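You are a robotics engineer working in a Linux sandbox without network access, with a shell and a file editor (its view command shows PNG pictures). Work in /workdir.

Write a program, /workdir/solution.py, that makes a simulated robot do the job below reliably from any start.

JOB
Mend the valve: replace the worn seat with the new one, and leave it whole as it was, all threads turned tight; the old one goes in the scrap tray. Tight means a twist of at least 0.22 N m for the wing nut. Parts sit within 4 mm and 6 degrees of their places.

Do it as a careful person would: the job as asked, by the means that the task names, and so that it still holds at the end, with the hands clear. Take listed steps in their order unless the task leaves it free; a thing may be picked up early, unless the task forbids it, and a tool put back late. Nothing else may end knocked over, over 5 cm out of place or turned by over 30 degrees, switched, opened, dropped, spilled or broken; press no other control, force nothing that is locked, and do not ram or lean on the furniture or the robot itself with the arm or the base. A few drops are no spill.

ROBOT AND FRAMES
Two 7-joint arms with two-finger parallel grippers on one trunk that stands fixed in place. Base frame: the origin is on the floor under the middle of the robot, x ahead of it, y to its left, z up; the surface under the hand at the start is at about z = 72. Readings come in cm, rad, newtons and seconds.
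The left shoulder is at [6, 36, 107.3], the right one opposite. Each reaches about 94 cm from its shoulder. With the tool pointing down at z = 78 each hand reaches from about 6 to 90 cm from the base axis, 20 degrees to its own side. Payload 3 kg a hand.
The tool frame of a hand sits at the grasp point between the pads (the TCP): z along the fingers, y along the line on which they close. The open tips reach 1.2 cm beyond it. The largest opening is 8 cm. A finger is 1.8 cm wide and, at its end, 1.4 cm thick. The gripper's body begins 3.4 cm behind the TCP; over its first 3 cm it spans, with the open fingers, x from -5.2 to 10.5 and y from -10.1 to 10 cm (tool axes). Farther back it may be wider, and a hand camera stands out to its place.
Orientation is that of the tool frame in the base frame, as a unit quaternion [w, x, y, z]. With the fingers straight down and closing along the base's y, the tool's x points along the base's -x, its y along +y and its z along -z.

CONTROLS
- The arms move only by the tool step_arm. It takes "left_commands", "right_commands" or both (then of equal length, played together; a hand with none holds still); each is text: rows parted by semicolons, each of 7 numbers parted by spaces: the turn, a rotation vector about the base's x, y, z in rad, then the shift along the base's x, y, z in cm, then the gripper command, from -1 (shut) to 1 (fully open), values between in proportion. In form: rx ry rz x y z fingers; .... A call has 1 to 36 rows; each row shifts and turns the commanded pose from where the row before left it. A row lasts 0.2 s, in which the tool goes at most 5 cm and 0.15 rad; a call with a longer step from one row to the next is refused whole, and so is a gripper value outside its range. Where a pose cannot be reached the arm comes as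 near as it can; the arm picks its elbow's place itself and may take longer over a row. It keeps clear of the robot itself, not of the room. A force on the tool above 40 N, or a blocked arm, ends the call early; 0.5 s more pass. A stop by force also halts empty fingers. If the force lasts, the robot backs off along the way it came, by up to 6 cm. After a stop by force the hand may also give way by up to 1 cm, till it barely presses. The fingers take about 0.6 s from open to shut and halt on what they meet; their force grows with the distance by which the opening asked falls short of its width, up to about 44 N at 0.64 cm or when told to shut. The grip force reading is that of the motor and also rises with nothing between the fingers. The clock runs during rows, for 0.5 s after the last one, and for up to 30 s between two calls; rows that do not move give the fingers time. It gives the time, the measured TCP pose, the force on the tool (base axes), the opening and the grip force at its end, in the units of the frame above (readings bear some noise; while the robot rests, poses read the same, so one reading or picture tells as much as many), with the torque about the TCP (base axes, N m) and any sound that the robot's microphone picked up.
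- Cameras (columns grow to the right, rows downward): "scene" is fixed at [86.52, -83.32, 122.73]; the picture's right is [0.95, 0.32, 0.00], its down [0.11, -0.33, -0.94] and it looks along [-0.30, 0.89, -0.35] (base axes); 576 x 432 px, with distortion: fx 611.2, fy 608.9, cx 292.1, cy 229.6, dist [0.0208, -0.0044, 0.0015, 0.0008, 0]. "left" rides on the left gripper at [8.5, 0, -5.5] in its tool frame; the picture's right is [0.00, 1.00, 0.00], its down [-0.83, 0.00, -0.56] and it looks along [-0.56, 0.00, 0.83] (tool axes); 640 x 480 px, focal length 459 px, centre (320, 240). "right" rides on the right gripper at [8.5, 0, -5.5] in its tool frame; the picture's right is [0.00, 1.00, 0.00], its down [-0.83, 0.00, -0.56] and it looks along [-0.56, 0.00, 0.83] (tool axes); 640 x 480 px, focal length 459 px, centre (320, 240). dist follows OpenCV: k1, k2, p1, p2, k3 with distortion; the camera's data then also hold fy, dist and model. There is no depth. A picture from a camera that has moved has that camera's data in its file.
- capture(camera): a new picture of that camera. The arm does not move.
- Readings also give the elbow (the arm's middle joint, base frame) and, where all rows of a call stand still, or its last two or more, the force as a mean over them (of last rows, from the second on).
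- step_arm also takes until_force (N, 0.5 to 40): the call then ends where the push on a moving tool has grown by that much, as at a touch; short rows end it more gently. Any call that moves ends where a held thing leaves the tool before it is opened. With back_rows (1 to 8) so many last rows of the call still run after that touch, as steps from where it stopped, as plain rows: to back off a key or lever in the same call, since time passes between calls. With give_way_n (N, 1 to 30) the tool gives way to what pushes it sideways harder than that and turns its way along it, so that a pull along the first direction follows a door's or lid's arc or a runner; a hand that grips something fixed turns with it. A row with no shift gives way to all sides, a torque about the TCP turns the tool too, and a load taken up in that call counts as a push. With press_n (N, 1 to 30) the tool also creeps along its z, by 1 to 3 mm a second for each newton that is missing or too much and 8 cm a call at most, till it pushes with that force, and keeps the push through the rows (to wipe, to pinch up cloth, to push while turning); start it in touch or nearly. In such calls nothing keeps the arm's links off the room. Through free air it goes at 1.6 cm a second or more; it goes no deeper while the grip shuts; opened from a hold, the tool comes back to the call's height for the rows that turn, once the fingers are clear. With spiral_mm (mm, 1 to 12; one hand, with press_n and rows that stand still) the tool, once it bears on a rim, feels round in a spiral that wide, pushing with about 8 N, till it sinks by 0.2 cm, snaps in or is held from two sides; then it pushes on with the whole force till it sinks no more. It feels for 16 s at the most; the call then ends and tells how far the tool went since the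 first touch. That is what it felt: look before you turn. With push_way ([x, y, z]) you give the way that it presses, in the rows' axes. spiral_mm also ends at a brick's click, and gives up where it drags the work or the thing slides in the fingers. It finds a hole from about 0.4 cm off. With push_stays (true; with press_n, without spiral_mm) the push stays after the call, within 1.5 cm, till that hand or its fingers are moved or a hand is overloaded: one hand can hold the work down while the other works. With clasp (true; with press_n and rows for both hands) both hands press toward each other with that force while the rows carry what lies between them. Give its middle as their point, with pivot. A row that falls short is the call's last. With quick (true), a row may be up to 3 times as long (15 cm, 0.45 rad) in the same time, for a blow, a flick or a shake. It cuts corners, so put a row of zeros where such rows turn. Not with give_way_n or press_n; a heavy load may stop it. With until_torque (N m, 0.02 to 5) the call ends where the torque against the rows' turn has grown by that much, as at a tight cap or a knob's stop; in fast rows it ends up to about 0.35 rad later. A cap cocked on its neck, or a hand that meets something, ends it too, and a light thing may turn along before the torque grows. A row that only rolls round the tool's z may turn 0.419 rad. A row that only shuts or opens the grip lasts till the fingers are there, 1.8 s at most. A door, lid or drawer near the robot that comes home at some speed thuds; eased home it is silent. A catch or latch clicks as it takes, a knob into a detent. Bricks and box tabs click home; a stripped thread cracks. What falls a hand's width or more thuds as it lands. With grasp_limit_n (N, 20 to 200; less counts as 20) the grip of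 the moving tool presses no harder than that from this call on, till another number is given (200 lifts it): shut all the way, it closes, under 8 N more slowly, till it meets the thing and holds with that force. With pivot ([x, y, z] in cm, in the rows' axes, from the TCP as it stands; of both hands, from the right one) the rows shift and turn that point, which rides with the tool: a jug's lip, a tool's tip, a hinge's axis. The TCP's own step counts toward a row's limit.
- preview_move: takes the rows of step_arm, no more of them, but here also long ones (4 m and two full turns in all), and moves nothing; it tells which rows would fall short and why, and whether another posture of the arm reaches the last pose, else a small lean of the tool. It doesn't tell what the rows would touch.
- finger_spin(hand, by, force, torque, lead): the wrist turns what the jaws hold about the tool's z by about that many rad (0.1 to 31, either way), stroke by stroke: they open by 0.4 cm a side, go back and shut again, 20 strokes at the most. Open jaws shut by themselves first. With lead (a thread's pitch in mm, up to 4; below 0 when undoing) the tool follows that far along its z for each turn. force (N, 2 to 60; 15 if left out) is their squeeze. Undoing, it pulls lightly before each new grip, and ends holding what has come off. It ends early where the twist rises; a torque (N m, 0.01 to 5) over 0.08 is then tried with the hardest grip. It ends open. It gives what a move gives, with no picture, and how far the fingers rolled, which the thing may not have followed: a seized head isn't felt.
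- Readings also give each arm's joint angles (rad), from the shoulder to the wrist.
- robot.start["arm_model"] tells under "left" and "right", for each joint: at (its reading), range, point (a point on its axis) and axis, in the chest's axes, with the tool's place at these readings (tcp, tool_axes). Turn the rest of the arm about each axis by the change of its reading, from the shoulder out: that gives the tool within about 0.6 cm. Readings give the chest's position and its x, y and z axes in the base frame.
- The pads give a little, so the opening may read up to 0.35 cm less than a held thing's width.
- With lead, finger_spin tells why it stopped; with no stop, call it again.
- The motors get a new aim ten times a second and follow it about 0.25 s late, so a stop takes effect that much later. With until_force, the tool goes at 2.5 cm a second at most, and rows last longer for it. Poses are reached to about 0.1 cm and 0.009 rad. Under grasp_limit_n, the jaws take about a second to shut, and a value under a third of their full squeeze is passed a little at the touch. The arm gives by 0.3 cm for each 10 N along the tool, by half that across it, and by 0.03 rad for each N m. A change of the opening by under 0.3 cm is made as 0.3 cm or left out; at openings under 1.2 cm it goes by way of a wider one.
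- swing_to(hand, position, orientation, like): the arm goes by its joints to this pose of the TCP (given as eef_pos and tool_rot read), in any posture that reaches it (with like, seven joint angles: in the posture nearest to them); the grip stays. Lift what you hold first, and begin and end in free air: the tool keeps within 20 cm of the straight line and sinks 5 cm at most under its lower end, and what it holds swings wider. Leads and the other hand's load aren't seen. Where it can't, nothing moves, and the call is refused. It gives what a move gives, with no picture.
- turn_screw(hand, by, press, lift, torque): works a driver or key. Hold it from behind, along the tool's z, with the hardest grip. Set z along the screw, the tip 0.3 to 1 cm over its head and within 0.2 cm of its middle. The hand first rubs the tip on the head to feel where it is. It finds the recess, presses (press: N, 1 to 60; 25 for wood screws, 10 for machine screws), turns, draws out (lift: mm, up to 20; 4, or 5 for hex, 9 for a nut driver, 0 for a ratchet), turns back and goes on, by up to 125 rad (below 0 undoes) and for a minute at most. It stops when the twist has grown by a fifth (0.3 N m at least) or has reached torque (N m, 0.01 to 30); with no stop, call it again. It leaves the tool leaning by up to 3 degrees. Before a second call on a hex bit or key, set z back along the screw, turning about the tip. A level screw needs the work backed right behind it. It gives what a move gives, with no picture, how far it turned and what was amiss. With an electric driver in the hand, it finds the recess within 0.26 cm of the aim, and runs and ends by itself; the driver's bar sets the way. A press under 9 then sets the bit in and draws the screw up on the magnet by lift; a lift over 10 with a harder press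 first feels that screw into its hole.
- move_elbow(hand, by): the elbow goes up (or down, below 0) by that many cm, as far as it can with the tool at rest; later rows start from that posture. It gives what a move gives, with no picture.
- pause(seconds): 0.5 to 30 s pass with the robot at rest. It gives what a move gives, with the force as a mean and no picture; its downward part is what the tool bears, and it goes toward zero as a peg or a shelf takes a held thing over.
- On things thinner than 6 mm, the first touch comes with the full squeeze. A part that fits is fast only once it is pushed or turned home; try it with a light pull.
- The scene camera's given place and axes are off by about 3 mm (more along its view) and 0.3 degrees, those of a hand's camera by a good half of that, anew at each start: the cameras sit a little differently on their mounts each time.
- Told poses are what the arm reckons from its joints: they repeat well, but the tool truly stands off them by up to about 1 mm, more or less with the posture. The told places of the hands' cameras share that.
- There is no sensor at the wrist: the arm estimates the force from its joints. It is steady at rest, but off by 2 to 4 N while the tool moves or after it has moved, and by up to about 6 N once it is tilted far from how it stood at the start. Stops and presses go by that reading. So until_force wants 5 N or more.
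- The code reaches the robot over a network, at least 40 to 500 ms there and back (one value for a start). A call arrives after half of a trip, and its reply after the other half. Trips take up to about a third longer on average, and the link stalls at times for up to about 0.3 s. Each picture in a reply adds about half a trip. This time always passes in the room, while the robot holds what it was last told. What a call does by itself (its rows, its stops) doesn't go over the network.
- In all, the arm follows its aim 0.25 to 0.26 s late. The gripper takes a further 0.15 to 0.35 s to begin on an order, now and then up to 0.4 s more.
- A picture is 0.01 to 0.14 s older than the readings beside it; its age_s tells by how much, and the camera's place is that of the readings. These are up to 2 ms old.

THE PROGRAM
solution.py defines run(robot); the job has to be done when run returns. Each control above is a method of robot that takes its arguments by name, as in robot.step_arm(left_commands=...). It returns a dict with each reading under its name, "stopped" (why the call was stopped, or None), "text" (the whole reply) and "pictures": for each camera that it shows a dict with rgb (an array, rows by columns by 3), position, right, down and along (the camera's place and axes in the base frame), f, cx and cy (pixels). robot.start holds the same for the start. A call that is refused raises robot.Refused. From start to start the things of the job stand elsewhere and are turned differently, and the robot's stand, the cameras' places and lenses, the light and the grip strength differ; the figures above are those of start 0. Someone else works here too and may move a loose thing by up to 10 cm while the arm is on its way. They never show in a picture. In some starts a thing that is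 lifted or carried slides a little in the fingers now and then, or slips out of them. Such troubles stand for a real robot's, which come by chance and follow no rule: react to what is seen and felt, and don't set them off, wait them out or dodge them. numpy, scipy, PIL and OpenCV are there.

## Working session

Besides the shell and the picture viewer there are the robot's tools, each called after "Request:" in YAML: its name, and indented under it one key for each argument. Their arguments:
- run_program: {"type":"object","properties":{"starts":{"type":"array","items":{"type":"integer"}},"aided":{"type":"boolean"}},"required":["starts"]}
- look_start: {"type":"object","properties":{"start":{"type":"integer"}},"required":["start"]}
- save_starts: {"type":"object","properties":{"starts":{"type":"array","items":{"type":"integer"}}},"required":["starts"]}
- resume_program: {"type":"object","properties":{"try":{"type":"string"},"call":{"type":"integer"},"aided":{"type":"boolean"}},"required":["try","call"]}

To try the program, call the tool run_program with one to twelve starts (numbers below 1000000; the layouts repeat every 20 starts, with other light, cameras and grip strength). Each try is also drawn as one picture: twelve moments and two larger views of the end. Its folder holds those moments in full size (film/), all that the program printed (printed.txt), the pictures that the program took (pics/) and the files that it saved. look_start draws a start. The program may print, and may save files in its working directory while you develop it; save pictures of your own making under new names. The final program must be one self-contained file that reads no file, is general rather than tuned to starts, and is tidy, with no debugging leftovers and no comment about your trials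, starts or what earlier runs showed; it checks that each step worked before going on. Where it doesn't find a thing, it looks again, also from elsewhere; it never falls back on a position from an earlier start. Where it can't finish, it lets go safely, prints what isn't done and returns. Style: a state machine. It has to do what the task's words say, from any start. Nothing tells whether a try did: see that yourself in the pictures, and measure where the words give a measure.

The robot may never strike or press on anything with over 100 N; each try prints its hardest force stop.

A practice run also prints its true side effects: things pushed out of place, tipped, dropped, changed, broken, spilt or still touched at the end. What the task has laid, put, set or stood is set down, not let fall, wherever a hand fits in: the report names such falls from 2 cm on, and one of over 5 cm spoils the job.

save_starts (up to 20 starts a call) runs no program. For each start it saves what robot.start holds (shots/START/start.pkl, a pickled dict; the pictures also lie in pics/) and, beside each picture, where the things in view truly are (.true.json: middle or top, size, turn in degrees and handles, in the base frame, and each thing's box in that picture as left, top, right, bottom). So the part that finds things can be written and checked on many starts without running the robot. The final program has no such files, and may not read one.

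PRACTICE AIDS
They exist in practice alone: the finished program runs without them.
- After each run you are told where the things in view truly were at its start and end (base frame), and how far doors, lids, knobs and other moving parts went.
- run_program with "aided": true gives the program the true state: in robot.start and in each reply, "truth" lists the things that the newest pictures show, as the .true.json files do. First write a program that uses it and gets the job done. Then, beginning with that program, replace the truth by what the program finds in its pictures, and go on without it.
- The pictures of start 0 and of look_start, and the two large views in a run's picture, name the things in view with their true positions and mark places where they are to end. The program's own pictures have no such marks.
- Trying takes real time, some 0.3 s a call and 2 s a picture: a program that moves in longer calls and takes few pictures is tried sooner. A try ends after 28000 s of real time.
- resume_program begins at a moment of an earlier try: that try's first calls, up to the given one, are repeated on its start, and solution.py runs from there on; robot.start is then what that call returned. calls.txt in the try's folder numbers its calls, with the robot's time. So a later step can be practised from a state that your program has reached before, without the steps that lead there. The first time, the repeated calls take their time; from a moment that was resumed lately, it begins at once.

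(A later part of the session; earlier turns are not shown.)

Request:
run_program:
  starts: [0,7,9,11,14,15]

```text
start 0: the program ran to its end; ended at 30 s after 16 calls; force stops 0; side effects: none; picture: runs/011_start0/film.png
truly, at the start (base frame, cm): new seat middle [56.4, -5.6, 72.8], turned -79.0 degrees; valve barrel middle [67.1, -14.8, 79.0], turned -45.0 degrees; stem guide middle [67.1, -14.8, 82.0], turned -45.0 degrees; outlet cover middle [67.1, -14.8, 84.9], turned -45.0 degrees; wing nut middle [62.4, -10.1, 84.3], turned -45.0 degrees; wing nut middle [71.8, -19.4, 84.3], turned -45.0 degrees; scrap top [51.5, 7.0, 72.4], turned -64.0 degrees; scrap tray middle [51.5, 7.0, 73.2], turned -64.0 degrees
truly, at the end (base frame, cm): new seat middle [56.4, -5.6, 72.8], turned -79.0 degrees; valve barrel middle [67.1, -14.8, 79.0], turned -45.0 degrees; stem guide middle [67.1, -14.8, 82.0], turned -45.0 degrees; outlet cover middle [67.1, -14.8, 84.9], turned -45.0 degrees; wing nut middle [62.4, -10.1, 84.3], turned -45.0 degrees; wing nut middle [71.8, -19.4, 84.3], turned -45.0 degrees; scrap top [51.5, 7.0, 72.4], turned -64.0 degrees; leaflet middle [86.6, 2.4, 85.3], turned -47.0 degrees; scrap tray middle [51.5, 7.0, 73.2], turned -64.0 degrees
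== c0 t0 find_valve  
    search c0 1 shots 0.62 [67.31, -16.24, 71.99] yaw135 tilt0.0
      c1 t2 l n2  p[51.18, 16.26, 110.02] err[-0.04, 0.0, 0.02] roll1.20 w8.00 F[-1.0, -1.0, 1.0] M-0.12
      c2 t4 l n6  p[39.99, 36.05, 109.93] err[-0.02, 0.05, -0.07] roll0.78 w8.00 F[-2.0, -1.0, -0.0] M-0.04
== c2 t4 survey  
      c3 t6 r n8  p[62.16, -37.02, 103.18] err[0.04, -0.02, -0.03] roll0.02 w8.00 F[1.0, 0.0, 0.0] M0.06
      c5 t8 r n7  p[75.52, -23.65, 103.25] err[-0.02, -0.09, 0.04] roll-0.17 w8.00 F[1.0, -0.0, -0.0] M0.19
      c7 t11 r n9  p[57.22, -5.26, 103.25] err[0.08, -0.07, 0.04] roll-0.54 w8.00 F[0.0, -2.0, -1.0] M-0.03
      c9 t14 r n7  p[43.74, -18.7, 103.1] err[0.02, -0.06, -0.11] roll-0.43 w8.00 F[1.0, -1.0, -1.0] M0.07
    search c10 1 shots 0.75 [67.06, -14.85, 71.99] yaw135 tilt0.0
    search c10 3 shots 0.91 [51.4, 6.85, 72.07] yaw116 tilt0.0
    search c10 1 shots 0.87 [56.31, -5.74, 72.07] yaw-0 tilt0.0
    leaflet [79.49, -4.14, 72.08] yaw-48 tilt0.0
== c10 t14 measure  
      c11 t21 r n19  p[68.83, -14.85, 92.92] err[0.08, 0.04, 0.02] roll2.06 w8.00 F[-0.0, -1.0, 0.0] M0.01
      c13 t25 r n15  p[66.31, -16.49, 92.98] err[0.04, -0.0, 0.08] roll0.01 w8.00 F[1.0, -1.0, 0.0] M0.04
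      c15 t29 r n15  p[66.02, -13.55, 92.96] err[0.02, -0.0, 0.06] roll-2.08 w8.00 F[0.0, -1.0, 0.0] M0.10
    calibrate 0.85 [67.12, -14.88, 72.04] yaw-45 tilt0.0 cal [0.01, 0.06, 0.03] [-0.0013, -0.0013, -0.0009]
== c16 t29 choose  
cpu 4 s, clock 29, calls 16, troubles 0

start 7: the program ran to its end; ended at 32 s after 16 calls; force stops 0; side effects: none; picture: runs/011_start7/film.png
truly, at the start (base frame, cm): new seat middle [84.9, -1.7, 72.8], turned -144.0 degrees; valve barrel middle [74.2, -7.7, 79.0], turned -45.0 degrees; stem guide middle [74.2, -7.7, 82.0], turned -45.0 degrees; outlet cover middle [74.2, -7.7, 84.9], turned -45.0 degrees; wing nut middle [69.5, -3.0, 84.3], turned -45.0 degrees; wing nut middle [78.8, -12.4, 84.3], turned -45.0 degrees; scrap top [59.0, 11.7, 72.4], turned -57.0 degrees; scrap tray middle [59.0, 11.7, 73.2], turned -57.0 degrees; leaflet middle [91.7, 15.2, 85.3], turned -45.0 degrees
truly, at the end (base frame, cm): new seat middle [84.9, -1.7, 72.8], turned -144.0 degrees; valve barrel middle [74.2, -7.7, 79.0], turned -45.0 degrees; stem guide middle [74.2, -7.7, 82.0], turned -45.0 degrees; outlet cover middle [74.2, -7.7, 84.9], turned -45.0 degrees; wing nut middle [69.5, -3.0, 84.3], turned -45.0 degrees; wing nut middle [78.8, -12.4, 84.3], turned -45.0 degrees; scrap top [59.0, 11.7, 72.4], turned -57.0 degrees; leaflet middle [91.7, 15.2, 85.3], turned -45.0 degrees; scrap tray middle [59.0, 11.7, 73.2], turned -57.0 degrees
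== c0 t0 find_valve  
    search c0 1 shots 0.68 [74.31, -7.76, 72.0] yaw135 tilt0.0
      c1 t2 l n1  p[60.59, 17.27, 109.98] err[0.02, 0.02, -0.02] roll1.12 w8.00 F[0.0, 1.0, -0.0] M-0.03
      c2 t4 l n7  p[39.99, 36.06, 109.95] err[0.0, 0.07, -0.05] roll0.78 w8.00 F[1.0, -1.0, -0.0] M-0.19
== c2 t4 survey  
      c3 t6 r n8  p[69.02, -28.48, 103.22] err[-0.05, 0.03, 0.0] roll-0.12 w8.00 F[-1.0, -0.0, -0.0] M0.03
      c5 t9 r n4  p[73.19, -24.48, 98.69] err[0.05, -0.03, 0.04] roll-0.15 w8.00 F[-2.0, -2.0, 2.0] M0.06
      c7 t12 r n10  p[64.08, 3.31, 103.23] err[-0.1, -0.0, 0.01] roll-0.60 w8.00 F[-2.0, -2.0, 0.0] M-0.06
      c9 t15 r n7  p[50.7, -10.15, 103.26] err[-0.02, -0.05, 0.04] roll-0.53 w8.00 F[-1.0, -1.0, 1.0] M0.02
    search c10 1 shots 0.70 [74.09, -8.07, 71.99] yaw135 tilt0.0
    search c10 3 shots 0.94 [59.0, 11.42, 71.84] yaw123 tilt0.0
    search c10 3 shots 0.90 [85.1, -2.04, 71.83] yaw-0 tilt0.0
    leaflet [85.13, 8.28, 71.86] yaw-45 tilt0.0
== c10 t15 measure  
      c11 t23 r n20  p[75.84, -7.91, 92.62] err[-0.06, -0.09, -0.05] roll2.06 w8.00 F[-1.0, -0.0, 1.0] M-0.07
      c13 t27 r n15  p[73.55, -9.7, 92.65] err[0.03, -0.14, -0.02] roll0.02 w8.00 F[0.0, -1.0, -0.0] M-0.18
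      c15 t31 r n15  p[73.03, -6.87, 92.64] err[-0.04, -0.23, -0.03] roll-2.07 w8.00 F[-2.0, -2.0, 1.0] M-0.01
    calibrate 0.82 [74.12, -7.81, 71.86] yaw-45 tilt0.0 cal [0.17, 0.02, 0.06] [0.0005, 0.0005, -0.0004]
== c16 t31 choose  
cpu 4 s, clock 31, calls 16, troubles 0

start 9: the program ran to its end; ended at 28 s after 16 calls; force stops 0; side effects: none; picture: runs/011_start9/film.png
truly, at the start (base frame, cm): new seat middle [53.3, 49.3, 72.8], turned 66.0 degrees; valve barrel middle [62.9, 42.0, 79.0], turned 0.0 degrees; stem guide middle [62.9, 42.0, 82.0], turned 0.0 degrees; outlet cover middle [62.9, 42.0, 84.9], turned 0.0 degrees; wing nut middle [56.3, 42.0, 84.3], turned 0.0 degrees; wing nut middle [69.5, 42.0, 84.3], turned 0.0 degrees; scrap top [45.6, 29.6, 72.4], turned -34.0 degrees; leaflet middle [59.5, 69.2, 85.3], turned -3.0 degrees; scrap tray middle [45.6, 29.6, 73.2], turned -34.0 degrees
truly, at the end (base frame, cm): new seat middle [53.3, 49.3, 72.8], turned 66.0 degrees; valve barrel middle [62.9, 42.0, 79.0], turned 0.0 degrees; stem guide middle [62.9, 42.0, 82.0], turned 0.0 degrees; outlet cover middle [62.9, 42.0, 84.9], turned 0.0 degrees; wing nut middle [56.3, 42.0, 84.3], turned 0.0 degrees; wing nut middle [69.5, 42.0, 84.3], turned 0.0 degrees; scrap top [45.6, 29.6, 72.4], turned -34.0 degrees; leaflet middle [59.5, 69.2, 85.3], turned -3.0 degrees; scrap tray middle [45.6, 29.6, 73.2], turned -34.0 degrees
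== c0 t0 find_valve  
    search c0 1 shots 0.67 [63.36, 41.24, 72.0] yaw-0 tilt0.0
      c1 t2 r n1  p[40.49, 6.65, 110.9] err[-0.01, 0.01, 0.0] roll-1.68 w7.99 F[0.0, 0.0, 0.0] M0.00
      c2 t4 r n10  p[39.99, -35.95, 110.83] err[-0.0, 0.05, -0.07] roll-0.79 w7.99 F[-1.0, 4.0, -1.0] M-0.10
== c2 t4 survey  
      c3 t8 l n15  p[74.26, 22.79, 103.21] err[-0.02, -0.04, -0.01] roll2.53 w7.99 F[-0.0, -0.0, 0.0] M0.08
      c5 t10 l n7  p[74.32, 41.71, 103.19] err[-0.04, -0.12, -0.03] roll2.25 w7.99 F[0.0, -1.0, 1.0] M-0.03
      c7 t13 l n9  p[48.38, 41.87, 103.22] err[0.02, -0.07, -0.0] roll2.20 w7.99 F[-0.0, -0.0, -1.0] M0.01
      c9 t15 l n7  p[47.7, 22.86, 103.21] err[0.0, -0.13, -0.01] roll2.46 w7.99 F[-0.0, 0.0, -0.0] M0.12
    search c10 1 shots 0.75 [62.91, 41.99, 72.0] yaw-0 tilt0.0
    search c10 1 shots 0.88 [45.35, 30.99, 71.98] yaw56 tilt0.0
    search c10 2 shots 0.80 [53.25, 49.33, 71.98] yaw-0 tilt0.0
    leaflet [59.05, 59.71, 71.97] yaw-2 tilt0.0
== c10 t15 measure  
      c11 t20 l n9  p[62.57, 40.11, 92.84] err[-0.02, -0.2, 0.03] roll2.08 w7.99 F[-2.0, 0.0, 0.0] M0.05
      c13 t24 l n15  p[61.52, 43.0, 92.8] err[-0.07, -0.09, -0.01] roll-0.02 w7.99 F[-1.0, 0.0, 0.0] M0.05
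      c15 t28 l n15  p[64.57, 42.54, 92.73] err[0.05, -0.15, -0.08] roll-2.06 w7.99 F[-1.0, 0.0, -0.0] M0.20
    calibrate 0.85 [62.93, 41.94, 71.95] yaw0 tilt0.0 cal [0.03, -0.02, -0.04] [0.0024, -0.0008, -0.0007]
== c16 t28 choose  
cpu 4 s, clock 28, calls 16, troubles 0

start 11: the program ran to its end; ended at 31 s after 16 calls; force stops 0; side effects: none; picture: runs/011_start11/film.png
truly, at the start (base frame, cm): new seat middle [65.3, -26.3, 72.8], turned -110.0 degrees; valve barrel middle [70.6, -11.2, 79.0], turned -45.0 degrees; stem guide middle [70.6, -11.2, 82.0], turned -45.0 degrees; outlet cover middle [70.6, -11.2, 84.9], turned -45.0 degrees; wing nut middle [66.0, -6.6, 84.3], turned -45.0 degrees; wing nut middle [75.3, -15.9, 84.3], turned -45.0 degrees; scrap top [63.2, 16.8, 72.4], turned -46.0 degrees; scrap tray middle [63.2, 16.8, 73.2], turned -46.0 degrees
truly, at the end (base frame, cm): new seat middle [65.3, -26.3, 72.8], turned -110.0 degrees; valve barrel middle [70.6, -11.2, 79.0], turned -45.0 degrees; stem guide middle [70.6, -11.2, 82.0], turned -45.0 degrees; outlet cover middle [70.6, -11.2, 84.9], turned -45.0 degrees; wing nut middle [66.0, -6.6, 84.3], turned -45.0 degrees; wing nut middle [75.3, -15.9, 84.3], turned -45.0 degrees; scrap top [63.2, 16.8, 72.4], turned -46.0 degrees; leaflet middle [88.8, -5.3, 85.3], turned -45.0 degrees; scrap tray middle [63.2, 16.8, 73.2], turned -46.0 degrees
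== c0 t0 find_valve  
    search c0 1 shots 0.64 [70.82, -10.88, 71.99] yaw135 tilt0.0
      c1 t2 l n1  p[66.96, 18.0, 112.53] err[0.01, -0.02, 0.0] roll1.07 w8.00 F[0.0, 0.0, 0.0] M0.01
      c2 t5 l n8  p[40.09, 35.98, 112.56] err[0.1, -0.01, 0.03] roll0.79 w8.00 F[0.0, 1.0, 1.0] M0.08
== c2 t5 survey  
      c3 t7 r n8  p[65.56, -31.65, 103.29] err[-0.02, -0.02, 0.07] roll-0.07 w8.00 F[-3.0, 1.0, 0.0] M0.19
      c5 t9 r n7  p[81.59, -19.2, 103.25] err[-0.12, -0.01, 0.03] roll0.64 w8.00 F[-2.0, -1.0, 0.0] M0.02
      c7 t13 r n10  p[60.67, 0.2, 103.2] err[-0.02, -0.0, -0.02] roll-0.59 w8.00 F[-2.0, 1.0, 0.0] M0.19
      c9 t15 r n7  p[47.21, -13.23, 103.2] err[-0.02, -0.02, -0.02] roll-0.51 w8.00 F[-1.0, 1.0, 0.0] M0.21
    search c10 1 shots 0.71 [70.59, -11.23, 71.99] yaw135 tilt0.0
    search c10 3 shots 0.89 [62.92, 16.69, 71.98] yaw134 tilt0.0
    search c10 1 shots 0.91 [65.31, -26.28, 71.97] yaw0 tilt0.0
    leaflet [81.93, -12.05, 71.97] yaw-45 tilt0.0
== c10 t15 measure  
      c11 t23 r n20  p[72.24, -11.26, 92.86] err[-0.07, -0.14, 0.05] roll2.06 w8.00 F[-3.0, 0.0, 0.0] M-0.04
      c13 t27 r n15  p[69.81, -12.85, 92.9] err[-0.08, -0.05, 0.09] roll0.02 w8.00 F[-2.0, 1.0, -0.0] M0.14
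      c15 t31 r n15  p[69.52, -9.89, 92.88] err[0.01, -0.02, 0.07] roll-2.08 w8.00 F[-2.0, 1.0, -0.0] M-0.25
    calibrate 0.80 [70.62, -11.24, 71.89] yaw-45 tilt0.0 cal [-0.06, 0.08, 0.0] [0.0041, -0.0001, 0.0001]
== c16 t31 choose  
cpu 4 s, clock 31, calls 16, troubles 0

start 14: the program ran to its end; ended at 1 s after 1 calls; force stops 0; side effects: none; picture: runs/011_start14/film.png
truly, at the start (base frame, cm): new seat middle [59.0, -9.5, 72.8], turned 106.0 degrees; valve barrel middle [70.6, -4.2, 79.0], turned -45.0 degrees; stem guide middle [70.6, -4.2, 82.0], turned -45.0 degrees; outlet cover middle [70.6, -4.2, 84.9], turned -45.0 degrees; wing nut middle [66.0, 0.5, 84.3], turned -45.0 degrees; wing nut middle [75.3, -8.8, 84.3], turned -45.0 degrees; scrap top [49.4, 10.9, 72.4], turned -66.0 degrees; scrap tray middle [49.4, 10.9, 73.2], turned -66.0 degrees
truly, at the end (base frame, cm): new seat middle [59.0, -9.5, 72.8], turned 106.0 degrees; valve barrel middle [70.6, -4.2, 79.0], turned -45.0 degrees; stem guide middle [70.6, -4.2, 82.0], turned -45.0 degrees; outlet cover middle [70.6, -4.2, 84.9], turned -45.0 degrees; wing nut middle [66.0, 0.5, 84.3], turned -45.0 degrees; wing nut middle [75.3, -8.8, 84.3], turned -45.0 degrees; scrap top [49.4, 10.9, 72.4], turned -66.0 degrees; scrap tray middle [49.4, 10.9, 73.2], turned -66.0 degrees
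om -1 to 1

During handling of the above exception, another exception occurred:

Traceback (most recent call last):
  File "solution.py", line 1605, in run
    _trun(job)
    ~~~~~^^^^^
  File "solution.py", line 1592, in _trun
    try: state = state()
                 ~~~~~^^
  File "solution.py", line 1025, in find_valve
    self.park(self.hands[1])
    ~~~~~~~~~^^^^^^^^^^^^^^^
  File "solution.py", line 1040, in park
    hand.move(Pose((*hand.aim.p[:2], z), hand.aim.R))
    ~~~~~~~~~^^^^^^^^^^^^^^^^^^^^^^^^^^^^^^^^^^^^^^^^
  File "solution.py", line 804, in move
    self.follow(self.route(self.aim, goal, stride))
    ~~~~~~~~~~~^^^^^^^^^^^^^^^^^^^^^^^^^^^^^^^^^^^^
  File "solution.py", line 798, in follow
    stopped = self.play(path, None if opening is None else [opening] * len(path))
  File "solution.py", line 1540, in _tplay
    print(' STOP' if _T['log'][-1][2]['stopped'] else '')
                     ~~~~~~~~~^^^^
IndexError: list index out of range
Traceback (most recent call last):
  File "solution.py", line 1537, in _tplay
    st = _play(s, path, openings, **u)
  File "solution.py", line 773, in play
    reply = self.robot.step_arm(**{f"{self.side}_commands": text}, **until)
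  File "solution.py", line 1526, in call
    r = f(**kw)
Refused: 1.0025 is not a number from -1 to 1

During handling of the above exception, another exception occurred:

Traceback (most recent call last):
  File "solution.py", line 1605, in run
    _trun(job)
    ~~~~~^^^^^
  File "solution.py", line 1592, in _trun
    try: state = state()
                 ~~~~~^^
  File "solution.py", line 1025, in find_valve
    self.park(self.hands[1])
    ~~~~~~~~~^^^^^^^^^^^^^^^
  File "solution.py", line 1040, in park
    hand.move(Pose((*hand.aim.p[:2], z), hand.aim.R))
    ~~~~~~~~~^^^^^^^^^^^^^^^^^^^^^^^^^^^^^^^^^^^^^^^^
  File "solution.py", line 804, in move
    self.follow(self.route(self.aim, goal, stride))
    ~~~~~~~~~~~^^^^^^^^^^^^^^^^^^^^^^^^^^^^^^^^^^^^
  File "solution.py", line 798, in follow
    stopped = self.play(path, None if opening is None else [opening] * len(path))
  File "solution.py", line 1540, in _tplay
    print(' STOP' if _T['log'][-1][2]['stopped'] else '')
                     ~~~~~~~~~^^^^
IndexError: list index out of range

cpu 1 s, clock 0, calls 1, troubles 0

start 15: the program ran to its end; ended at 1 s after 1 calls; force stops 0; side effects: none; picture: runs/011_start15/film.png
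truly, at the start (base frame, cm): new seat middle [75.0, -15.4, 72.8], turned -28.0 degrees; valve barrel middle [67.1, -7.7, 79.0], turned -45.0 degrees; stem guide middle [67.1, -7.7, 82.0], turned -45.0 degrees; outlet cover middle [67.1, -7.7, 84.9], turned -45.0 degrees; wing nut middle [62.4, -3.0, 84.3], turned -45.0 degrees; wing nut middle [71.8, -12.4, 84.3], turned -45.0 degrees; scrap top [51.4, -0.3, 72.4], turned -44.0 degrees
truly, at the end (base frame, cm): new seat middle [75.0, -15.4, 72.8], turned -28.0 degrees; valve barrel middle [67.1, -7.7, 79.0], turned -45.0 degrees; stem guide middle [67.1, -7.7, 82.0], turned -45.0 degrees; outlet cover middle [67.1, -7.7, 84.9], turned -45.0 degrees; wing nut middle [62.4, -3.0, 84.3], turned -45.0 degrees; wing nut middle [71.8, -12.4, 84.3], turned -45.0 degrees; scrap top [51.4, -0.3, 72.4], turned -44.0 degrees
om -1 to 1

During handling of the above exception, another exception occurred:

Traceback (most recent call last):
  File "solution.py", line 1605, in run
    _trun(job)
    ~~~~~^^^^^
  File "solution.py", line 1592, in _trun
    try: state = state()
                 ~~~~~^^
  File "solution.py", line 1025, in find_valve
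    self.park(self.hands[1])
    ~~~~~~~~~^^^^^^^^^^^^^^^
  File "solution.py", line 1040, in park
    hand.move(Pose((*hand.aim.p[:2], z), hand.aim.R))
    ~~~~~~~~~^^^^^^^^^^^^^^^^^^^^^^^^^^^^^^^^^^^^^^^^
  File "solution.py", line 804, in move
    self.follow(self.route(self.aim, goal, stride))
    ~~~~~~~~~~~^^^^^^^^^^^^^^^^^^^^^^^^^^^^^^^^^^^^
  File "solution.py", line 798, in follow
    stopped = self.play(path, None if opening is None else [opening] * len(path))
  File "solution.py", line 1540, in _tplay
    print(' STOP' if _T['log'][-1][2]['stopped'] else '')
                     ~~~~~~~~~^^^^
IndexError: list index out of range
Traceback (most recent call last):
  File "solution.py", line 1537, in _tplay
    st = _play(s, path, openings, **u)
  File "solution.py", line 773, in play
    reply = self.robot.step_arm(**{f"{self.side}_commands": text}, **until)
  File "solution.py", line 1526, in call
    r = f(**kw)
Refused: 1.0025 is not a number from -1 to 1

During handling of the above exception, another exception occurred:

Traceback (most recent call last):
  File "solution.py", line 1605, in run
    _trun(job)
    ~~~~~^^^^^
  File "solution.py", line 1592, in _trun
    try: state = state()
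                 ~~~~~^^
  File "solution.py", line 1025, in find_valve
    self.park(self.hands[1])
    ~~~~~~~~~^^^^^^^^^^^^^^^
  File "solution.py", line 1040, in park
    hand.move(Pose((*hand.aim.p[:2], z), hand.aim.R))
    ~~~~~~~~~^^^^^^^^^^^^^^^^^^^^^^^^^^^^^^^^^^^^^^^^
  File "solution.py", line 804, in move
    self.follow(self.route(self.aim, goal, stride))
    ~~~~~~~~~~~^^^^^^^^^^^^^^^^^^^^^^^^^^^^^^^^^^^^
  File "solution.py", line 798, in follow
    stopped = self.play(path, None if opening is None else [opening] * len(path))
  File "solution.py", line 1540, in _tplay
    print(' STOP' if _T['log'][-1][2]['stopped'] else '')
                     ~~~~~~~~~^^^^
IndexError: list index out of range

cpu 1 s, clock 0, calls 1, troubles 0
```

```bash
cd /workdir && ls && wc -l src/*.py dev/*.py && cat build.sh && cat src/00_head.py src/10_shape.py src/20_parts.py
```

```text
build.sh
dev
pics
runs
shots
solution.py
src
start0
tmp
    95 src/00_head.py
   133 src/10_shape.py
   151 src/20_parts.py
   270 src/30_vision.py
   173 src/40_hand.py
   154 src/50_bench.py
   530 src/60_job.py
    62 dev/base.py
    16 dev/e1.py
    16 dev/e2.py
    31 dev/e3.py
    28 dev/e4.py
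    25 dev/e5.py
    16 dev/e6.py
    19 dev/e7.py
     9 dev/lay.py
     7 dev/lf.py
    25 dev/lf2.py
    11 dev/m0.py
     7 dev/m1.py
    36 dev/m2.py
     9 dev/mont.py
    50 dev/shapes_fit.py
    26 dev/t1.py
    17 dev/t2.py
    21 dev/t3.py
    23 dev/tools.py
   114 dev/trace.py
    19 dev/viz.py
  2093 total
#!/bin/bash
# build.sh [final] | [extra python line ...]
cd /workdir
if [ "$1" = final ]; then cat src/*.py > solution.py; else cat src/*.py dev/trace.py > solution.py; for l in "$@"; do echo "$l" >> solution.py; done; fi
python3 -c "import ast;ast.parse(open('solution.py').read())" && wc -l solution.py
"""Mend the valve: take it apart, scrap the worn seat, fit the new one, and build it up again.

Every part is known by its shape. Its pose, on the bench, on the valve or in the fingers, comes
from fitting the outline of that shape to the edges in the hand camera's pictures.
Lengths are in cm, angles in rad, forces in N.
"""
import itertools
import math

import cv2
import numpy as np
from scipy import ndimage
from scipy.spatial.transform import Rotation

PI = math.pi
UP = np.array([0.0, 0.0, 1.0])


# ---------------------------------------------------------------------------------- geometry

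def vec(*values):
    return np.array(values, float)


def turn(rotvec):
    return Rotation.from_rotvec(rotvec).as_matrix()


def rotvec(matrix):
    return Rotation.from_matrix(matrix).as_rotvec()


def unit(v):
    return v / np.maximum(np.linalg.norm(v, axis=-1, keepdims=True), 1e-9)


def wrap(angle, period=2 * PI):
    return (angle + period / 2) % period - period / 2


def bearing(v):
    return math.atan2(v[1], v[0])


def level(angle):
    return vec(math.cos(angle), math.sin(angle), 0.0)


def ring(count):
    """So many level unit vectors, evenly spread."""
    return np.array([level(2 * PI * k / count) for k in range(count)])


def apart(a, b):
    """Distance between two points as seen from above."""
    return math.hypot(a[0] - b[0], a[1] - b[1])


class Pose:
    """A rigid placement: calling it maps local points outward, back() maps them inward."""

    def __init__(self, p=(0, 0, 0), R=None):
        self.p = np.array(p, float)
        self.R = np.eye(3) if R is None else R

    @staticmethod
    def upright(p, yaw=0.0):
        return Pose(p, turn(UP * yaw))

    def __call__(self, points):
        return np.asarray(points, float) @ self.R.T + self.p

    def back(self, points):
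        return (np.asarray(points, float) - self.p) @ self.R

    def __mul__(self, other):
        return Pose(self(other.p), self.R @ other.R)

    def inverse(self):
        return Pose(-self.p @ self.R, self.R.T)

    def shifted(self, by):
        return Pose(self.p + by, self.R)

    def turned(self, by, about):
        R = turn(by)
        return Pose(about + R @ (self.p - about), R @ self.R)

    @property
    def yaw(self):
        return bearing(self.R[:, 0])

    @property
    def tilt(self):
        return math.acos(np.clip(self.R[2, 2], -1, 1))


# ------------------------------------------------------------------------------------ shapes

GREY, ORANGE, RED, BLUE, ANY = range(5)


class Shape:
    """Solids (upright tubes and convex blocks) that hide things, edges that show, and painted skin points.

    period is the turn about z after which it looks the same, 0 if it is round; cue is its telltale paint.
    """

    SKIN = 0.04

    def __init__(self, gap, period=0.0, cue=GREY):
        self.gap, self.period, self.cue, self.paint = gap, period, cue, cue
        self.tubes, self.blocks = [], []
        self.points, self.tangents, self.facings, self.skin = np.zeros((4, 0, 3))
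        self.bulges, self.paints = np.zeros(0), np.zeros(0, int)

    @property
    def radius(self):
        return np.hypot(*self.skin[:, :2].T).max()

    @property
    def height(self):
        return self.skin[:, 2].max()

    def _edge(self, points, tangents, bulge=0.0, facing=(0, 0, 0)):
        """With a bulge, the edge is the limb of a rod about the points; with facing, of a quarter rod."""
        for b in (bulge, -bulge) if bulge else (0.0,):
            self.points = np.vstack([self.points, points])
            self.tangents = np.vstack([self.tangents, tangents])
            self.facings = np.vstack([self.facings, np.tile(unit(vec(*facing)), (len(points), 1))])
            self.bulges = np.append(self.bulges, np.full(len(points), b))

    def _coat(self, points):
        self.skin = np.vstack([self.skin, points])
        self.paints = np.append(self.paints, np.full(len(points), self.paint))

    def _between(self, a, b):
        return np.linspace(a, b, math.ceil(np.max(np.linalg.norm(np.atleast_2d(b - a), axis=1)) / (2.5 * self.gap)) + 1)

    def line(self, a, b, bulge=0.0, facing=(0, 0, 0)):
        a, b = vec(*a), vec(*b)
        n = max(1, round(np.linalg.norm(b - a) / self.gap))
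        self._edge(a + np.outer((np.arange(n) + 0.5) / n, b - a), np.tile(unit(b - a), (n, 1)), bulge, facing)

    def circle(self, r, z, x=0.0, y=0.0):
        out = ring(max(12, round(2 * PI * r / self.gap)))
        self._edge(r * out + (x, y, z), np.cross(UP, out))

    def tube(self, r, z0, z1, bore=0.0, x=0.0, limbs=True):
        self.tubes.append((x, bore, r, z0, z1))
        if limbs:
            self.line((x, 0, z0), (x, 0, z1), r)
        out = ring(max(6, round(2.5 * r / self.gap)))
        for z in self._between(z0, z1):
            self._coat(r * out + (x, 0, z))
        self._coat((r + bore) / 2 * out + (x, 0, z1))

    def prism(self, corners, through, edges=None):
        """A convex face swept along a vector; edges names the face's sides that show."""
        corners, through = np.array(corners, float), vec(*through)
        ends = np.roll(corners, -1, 0)
        normals = unit(np.cross(ends - corners, through))
        normals *= np.sign(np.sum(normals * (corners - corners.mean(0)), 1))[:, None]
        normals = np.vstack([normals, -unit(through), unit(through)])
        self.blocks.append((normals, np.sum(normals * np.vstack([corners, corners[0], corners[0] + through]), 1)))
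        for i in range(len(corners)) if edges is None else edges:
            self.line(corners[i], ends[i])
            self.line(corners[i] + through, ends[i] + through)
        rim = np.vstack([self._between(a, b)[:-1] for a, b in zip(corners, ends)])
        self._coat(np.vstack(self._between(rim, rim + through)))
        if len(corners) == 4:
            self._coat(np.vstack(self._between(self._between(*corners[:2]), self._between(*corners[:1:-1]))) + through)

    def box(self, x, y, z, edges=None):
        self.prism([(x[0], y[0], z[0]), (x[1], y[0], z[0]), (x[1], y[1], z[0]), (x[0], y[1], z[0])],
                   (0, 0, z[1] - z[0]), edges)

    def slab(self, x, y, z0, z1, r):
        """A plate of these half sizes whose edges are rounded by r."""
        self.box((0.3 * r - x, x - 0.3 * r), (0.3 * r - y, y - 0.3 * r), (z0 + 0.3 * r, z1 - 0.3 * r), ())
        for z, up in ((z0 + r, -1), (z1 - r, 1)):
            for s in (-1, 1):
                self.line((0.5 - x, s * (y - r), z), (x - 0.5, s * (y - r), z), r, (0, s, up))
                self.line((s * (x - r), 0.5 - y, z), (s * (x - r), y - 0.5, z), r, (s, 0, up))

    def stack(self, other, z):
        """Take in another shape, standing at this height."""
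        self.tubes += [(x, bore, r, z0 + z, z1 + z) for x, bore, r, z0, z1 in other.tubes]
        self.blocks += [(normals, offsets + normals[:, 2] * z) for normals, offsets in other.blocks]
        for name in ("points", "skin", "tangents", "facings", "bulges", "paints"):
            more = getattr(other, name) + UP * z if name in ("points", "skin") else getattr(other, name)
            setattr(self, name, np.concatenate([getattr(self, name), more]))

    def hides(self, points, eye):
        """Which points have a solid of this shape between them and the eye."""
        ray = eye - points
        ray[np.abs(ray) < 1e-9] = 1e-9
        hidden = np.zeros(len(points), bool)
        for normals, offsets in self.blocks:
            rate = ray @ normals.T
            t = (offsets - self.SKIN - points @ normals.T) / np.where(np.abs(rate) < 1e-9, 1e-9, rate)
            enter = np.where(rate <= -1e-9, t, 0).max(1).clip(0)
            hidden |= enter < np.where(rate > -1e-9, t, 1).min(1)
        flat = np.sum(ray[:, :2] ** 2, 1)
        for x, bore, r, z0, z1 in self.tubes:
            rel = points[:, :2] - (x, 0)
            mid = -np.sum(rel * ray[:, :2], 1) / flat
            miss = np.sum(rel ** 2, 1) - mid ** 2 * flat
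            half = np.sqrt(np.maximum((r - self.SKIN) ** 2 - miss, 0) / flat)
            ta, tb = (z0 + self.SKIN - points[:, 2]) / ray[:, 2], (z1 - self.SKIN - points[:, 2]) / ray[:, 2]
            enter = np.maximum(np.minimum(ta, tb), mid - half).clip(0)
            leave = np.minimum(np.minimum(np.maximum(ta, tb), mid + half), 1)
            hit = enter < leave
            if bore:
                half = np.sqrt(np.maximum((bore + self.SKIN) ** 2 - miss, 0) / flat)
                hit &= (enter < mid - half) | (leave > mid + half)
            hidden |= hit
        return hidden

    def outline(self, eye):
        """The edge points that can be seen from the eye, and their tangents."""
        side = np.cross(self.tangents, eye - self.points)
        sine = (self.bulges / np.maximum(np.linalg.norm(side, axis=1), 1e-6)).clip(-1, 1)[:, None]
        out = self.bulges[:, None] * (np.sqrt(1 - sine ** 2) * unit(side) + sine * np.cross(unit(side), self.tangents))
        points = self.points + out
        shown = np.sum((unit(out) - 0.7 * self.facings) * self.facings, 1) >= 0
        shown &= ~self.hides(points, eye)
        return points[shown], self.tangents[shown]


# ------------------------------------------------------------------------------------- things

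STUD, STUD_TOP, PITCH = 6.6, 12.15, 0.125
TRAY_FLOOR = 0.4


def body_shape():
    s = Shape(0.3, PI, ORANGE)
    s.slab(8.0, 3.1, 3.5, 4.5, 0.37)
    s.tube(2.6, 0.59, 3.5)
    s.circle(2.6, 0.59)
    s.paint = GREY
    s.slab(8.43, 4.43, 0, 0.59, 0.1)
    for side in (-1, 1):
        s.tube(0.4, 4.5, STUD_TOP - 0.1, x=side * STUD)
        s.circle(0.3, STUD_TOP, side * STUD)
        s.circle(0.32, 0.69, side * 7.23, 3.3)
        s.circle(0.32, 0.69, side * 7.23, -3.3)
    s.paint = ANY
    s.box((-1.3, 1.3), (-5.2, 5.2), (0.8, 3.4), ())
    s.tube(1.0, 4.5, 4.8, limbs=False)
    s.circle(1.0, 4.5)
    return s


def seat_shape(paint):
    s = Shape(0.2, cue=paint)
    s.tube(2.1, 0, 1.4, 1.09)
    s.tube(1.9, 1.4, 1.6, 1.29, limbs=False)
    for r, z in ((2.1, 0.03), (2.1, 1.4), (1.9, 1.6), (1.29, 1.6), (1.09, 1.4)):
        s.circle(r, z)
    return s


def poppet_shape():
    s = Shape(0.2, cue=RED)
    s.tube(1.7, 0.8, 1.41)
    s.paint = GREY
    s.tube(1.0, 0, 0.8)
    s.tube(0.6, 1.75, 6.0)
    s.tube(0.4, 1.41, 6.4, limbs=False)
    for r, z in ((1.7, 0.8), (1.7, 1.41), (0.6, 1.75), (0.4, 6.4)):
        s.circle(r, z)
    return s


def barrel_shape():
    s = Shape(0.25, cue=ORANGE)
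    s.tube(2.8, 0, 5, 2.37)
    for r, z in ((2.8, 0), (2.8, 5), (2.37, 5)):
        s.circle(r, z)
    return s


def guide_shape():
    s = Shape(0.25, PI / 2, ORANGE)
    for out in ring(4):
        for side in (-0.15, 0.15):
            s.line(*(r * out + side * np.cross(UP, out) + 1.3 * UP for r in (1.1, 1.6)))
    s.tube(2.15, 0, 0.5, 1.61, limbs=False)
    s.tube(2.8, 0.5, 1.3, 1.61)
    s.tube(1.1, 0.5, 2.1, 0.76, limbs=False)
    for r, z in ((2.8, 0.5), (2.8, 1.3), (1.61, 1.3), (1.1, 2.1), (0.76, 2.1)):
        s.circle(r, z)
    return s


def cover_shape():
    s = Shape(0.3, PI)
    s.box((-8, 8), (-2.8, 2.8), (0, 0.8))
    s.tube(1.75, 0.8, 2.8, 1.34)
    s.tube(1.81, 2.8, 5.0, 1.34)
    s.tube(1.7, 5.0, 5.2, 1.34, limbs=False)
    for r, z, x in ((1.75, 0.8, 0), (1.7, 5.2, 0), (1.34, 5.2, 0), (0.56, 0.8, STUD), (0.56, 0.8, -STUD)):
        s.circle(r, z, x)
    return s


def nut_shape():
    s = Shape(0.15, PI)
    s.tube(0.9, 0, 1.27, 0.45)
    for r, z in ((0.9, 0), (0.9, 1.27), (0.45, 1.27)):
        s.circle(r, z)
    wing = ((0.8, 0.39), (1.32, 0.39), (2.19, 1.73), (1.85, 2.55), (1.63, 2.55), (0.74, 1.32))
    for side in (-1, 1):
        s.prism([(side * x, -0.15, z) for x, z in wing], (0, 0.3, 0), range(5))
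    return s


def tray_shape():
    s = Shape(0.4, PI, RED)
    s.box((-4.6, 4.6), (-5.6, 5.6), (0, TRAY_FLOOR), ())
    for k in (-1, 1):
        s.box((-4.2, 4.2), (k * 5.7, k * 6.0), (0, 2.5), ())
        s.box((k * 4.7, k * 5.0), (-5.2, 5.2), (0, 2.5), ())
        for inset, z in ((0, 0.1), (0, 2.45), (0.3, 2.45)):
            s.line((-3.9, k * (6 - inset), z), (3.9, k * (6 - inset), z))
            s.line((k * (5 - inset), -4.9, z), (k * (5 - inset), 4.9, z))
    return s


def leaflet_shape():
    """A board that leans back; the origin is the middle of its foot."""
    s = Shape(0.7, 2 * PI, ANY)

    def at(x, up):
        return x, 0.5 * up, 0.15 + 0.866 * up

    s.prism([at(x, up) + vec(0, 0.26, -0.15) for x, up in ((-21, 0), (21, 0), (21, 30), (-21, 30))], (0, -0.26, 0.15))
    s.box((-21, 21), (0.5, 19.3), (0, 0.2), ())
    for x0, x1, low, high in ((-20.2, 20.2, 0.9, 9.65), (-20.2, 0, 18.4, 27.2), (4.5, 16.1, 1.25, 7.3)):
        for a, b in (((x0, low), (x1, low)), ((x0, high), (x1, high)), ((x0, low), (x0, high)), ((x1, low), (x1, high))):
            s.line(at(*a), at(*b))
    s.line(at(0, 0.9), at(0, 18.4))
    return s


def finger_shape(width):
    s = Shape(1.0)
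    for side in (-1, 1):
        profile = ((0.05, 1.3), (1.5, 1.3), (2.8, -2), (2.8, -6), (0.05, -6))
        s.prism([(-1.1, side * (width / 2 + y), z) for y, z in profile], (2.2, 0, 0), ())
    return s


class Thing:
    def __init__(self, name, shape):
        self.name, self.shape = name, shape
        self.pose = None


class Part(Thing):
    """A loose part. home is its foot in the valve's frame, grip the height of the grasp over its foot,
    width what the pads meet there, and across the tool's heading in its frame if only one will do."""

    def __init__(self, name, shape, home, grip, width, across=None):
        super().__init__(name, shape)
        self.home, self.grip, self.width, self.across = Pose(home), grip, width, across
        self.opening = width + 1.4
        self.place = "valve"
        self.troubles = 0


class Nut(Part):
    """travel is how far it stands over the cover; twist is what it was last turned tight with."""

    def __init__(self, name, side):
        super().__init__(name, nut_shape(), (side * STUD, 0, 11.1), 1.45, 1.7, across=0.0)
        self.travel, self.twist = 0.0, 0.0
```

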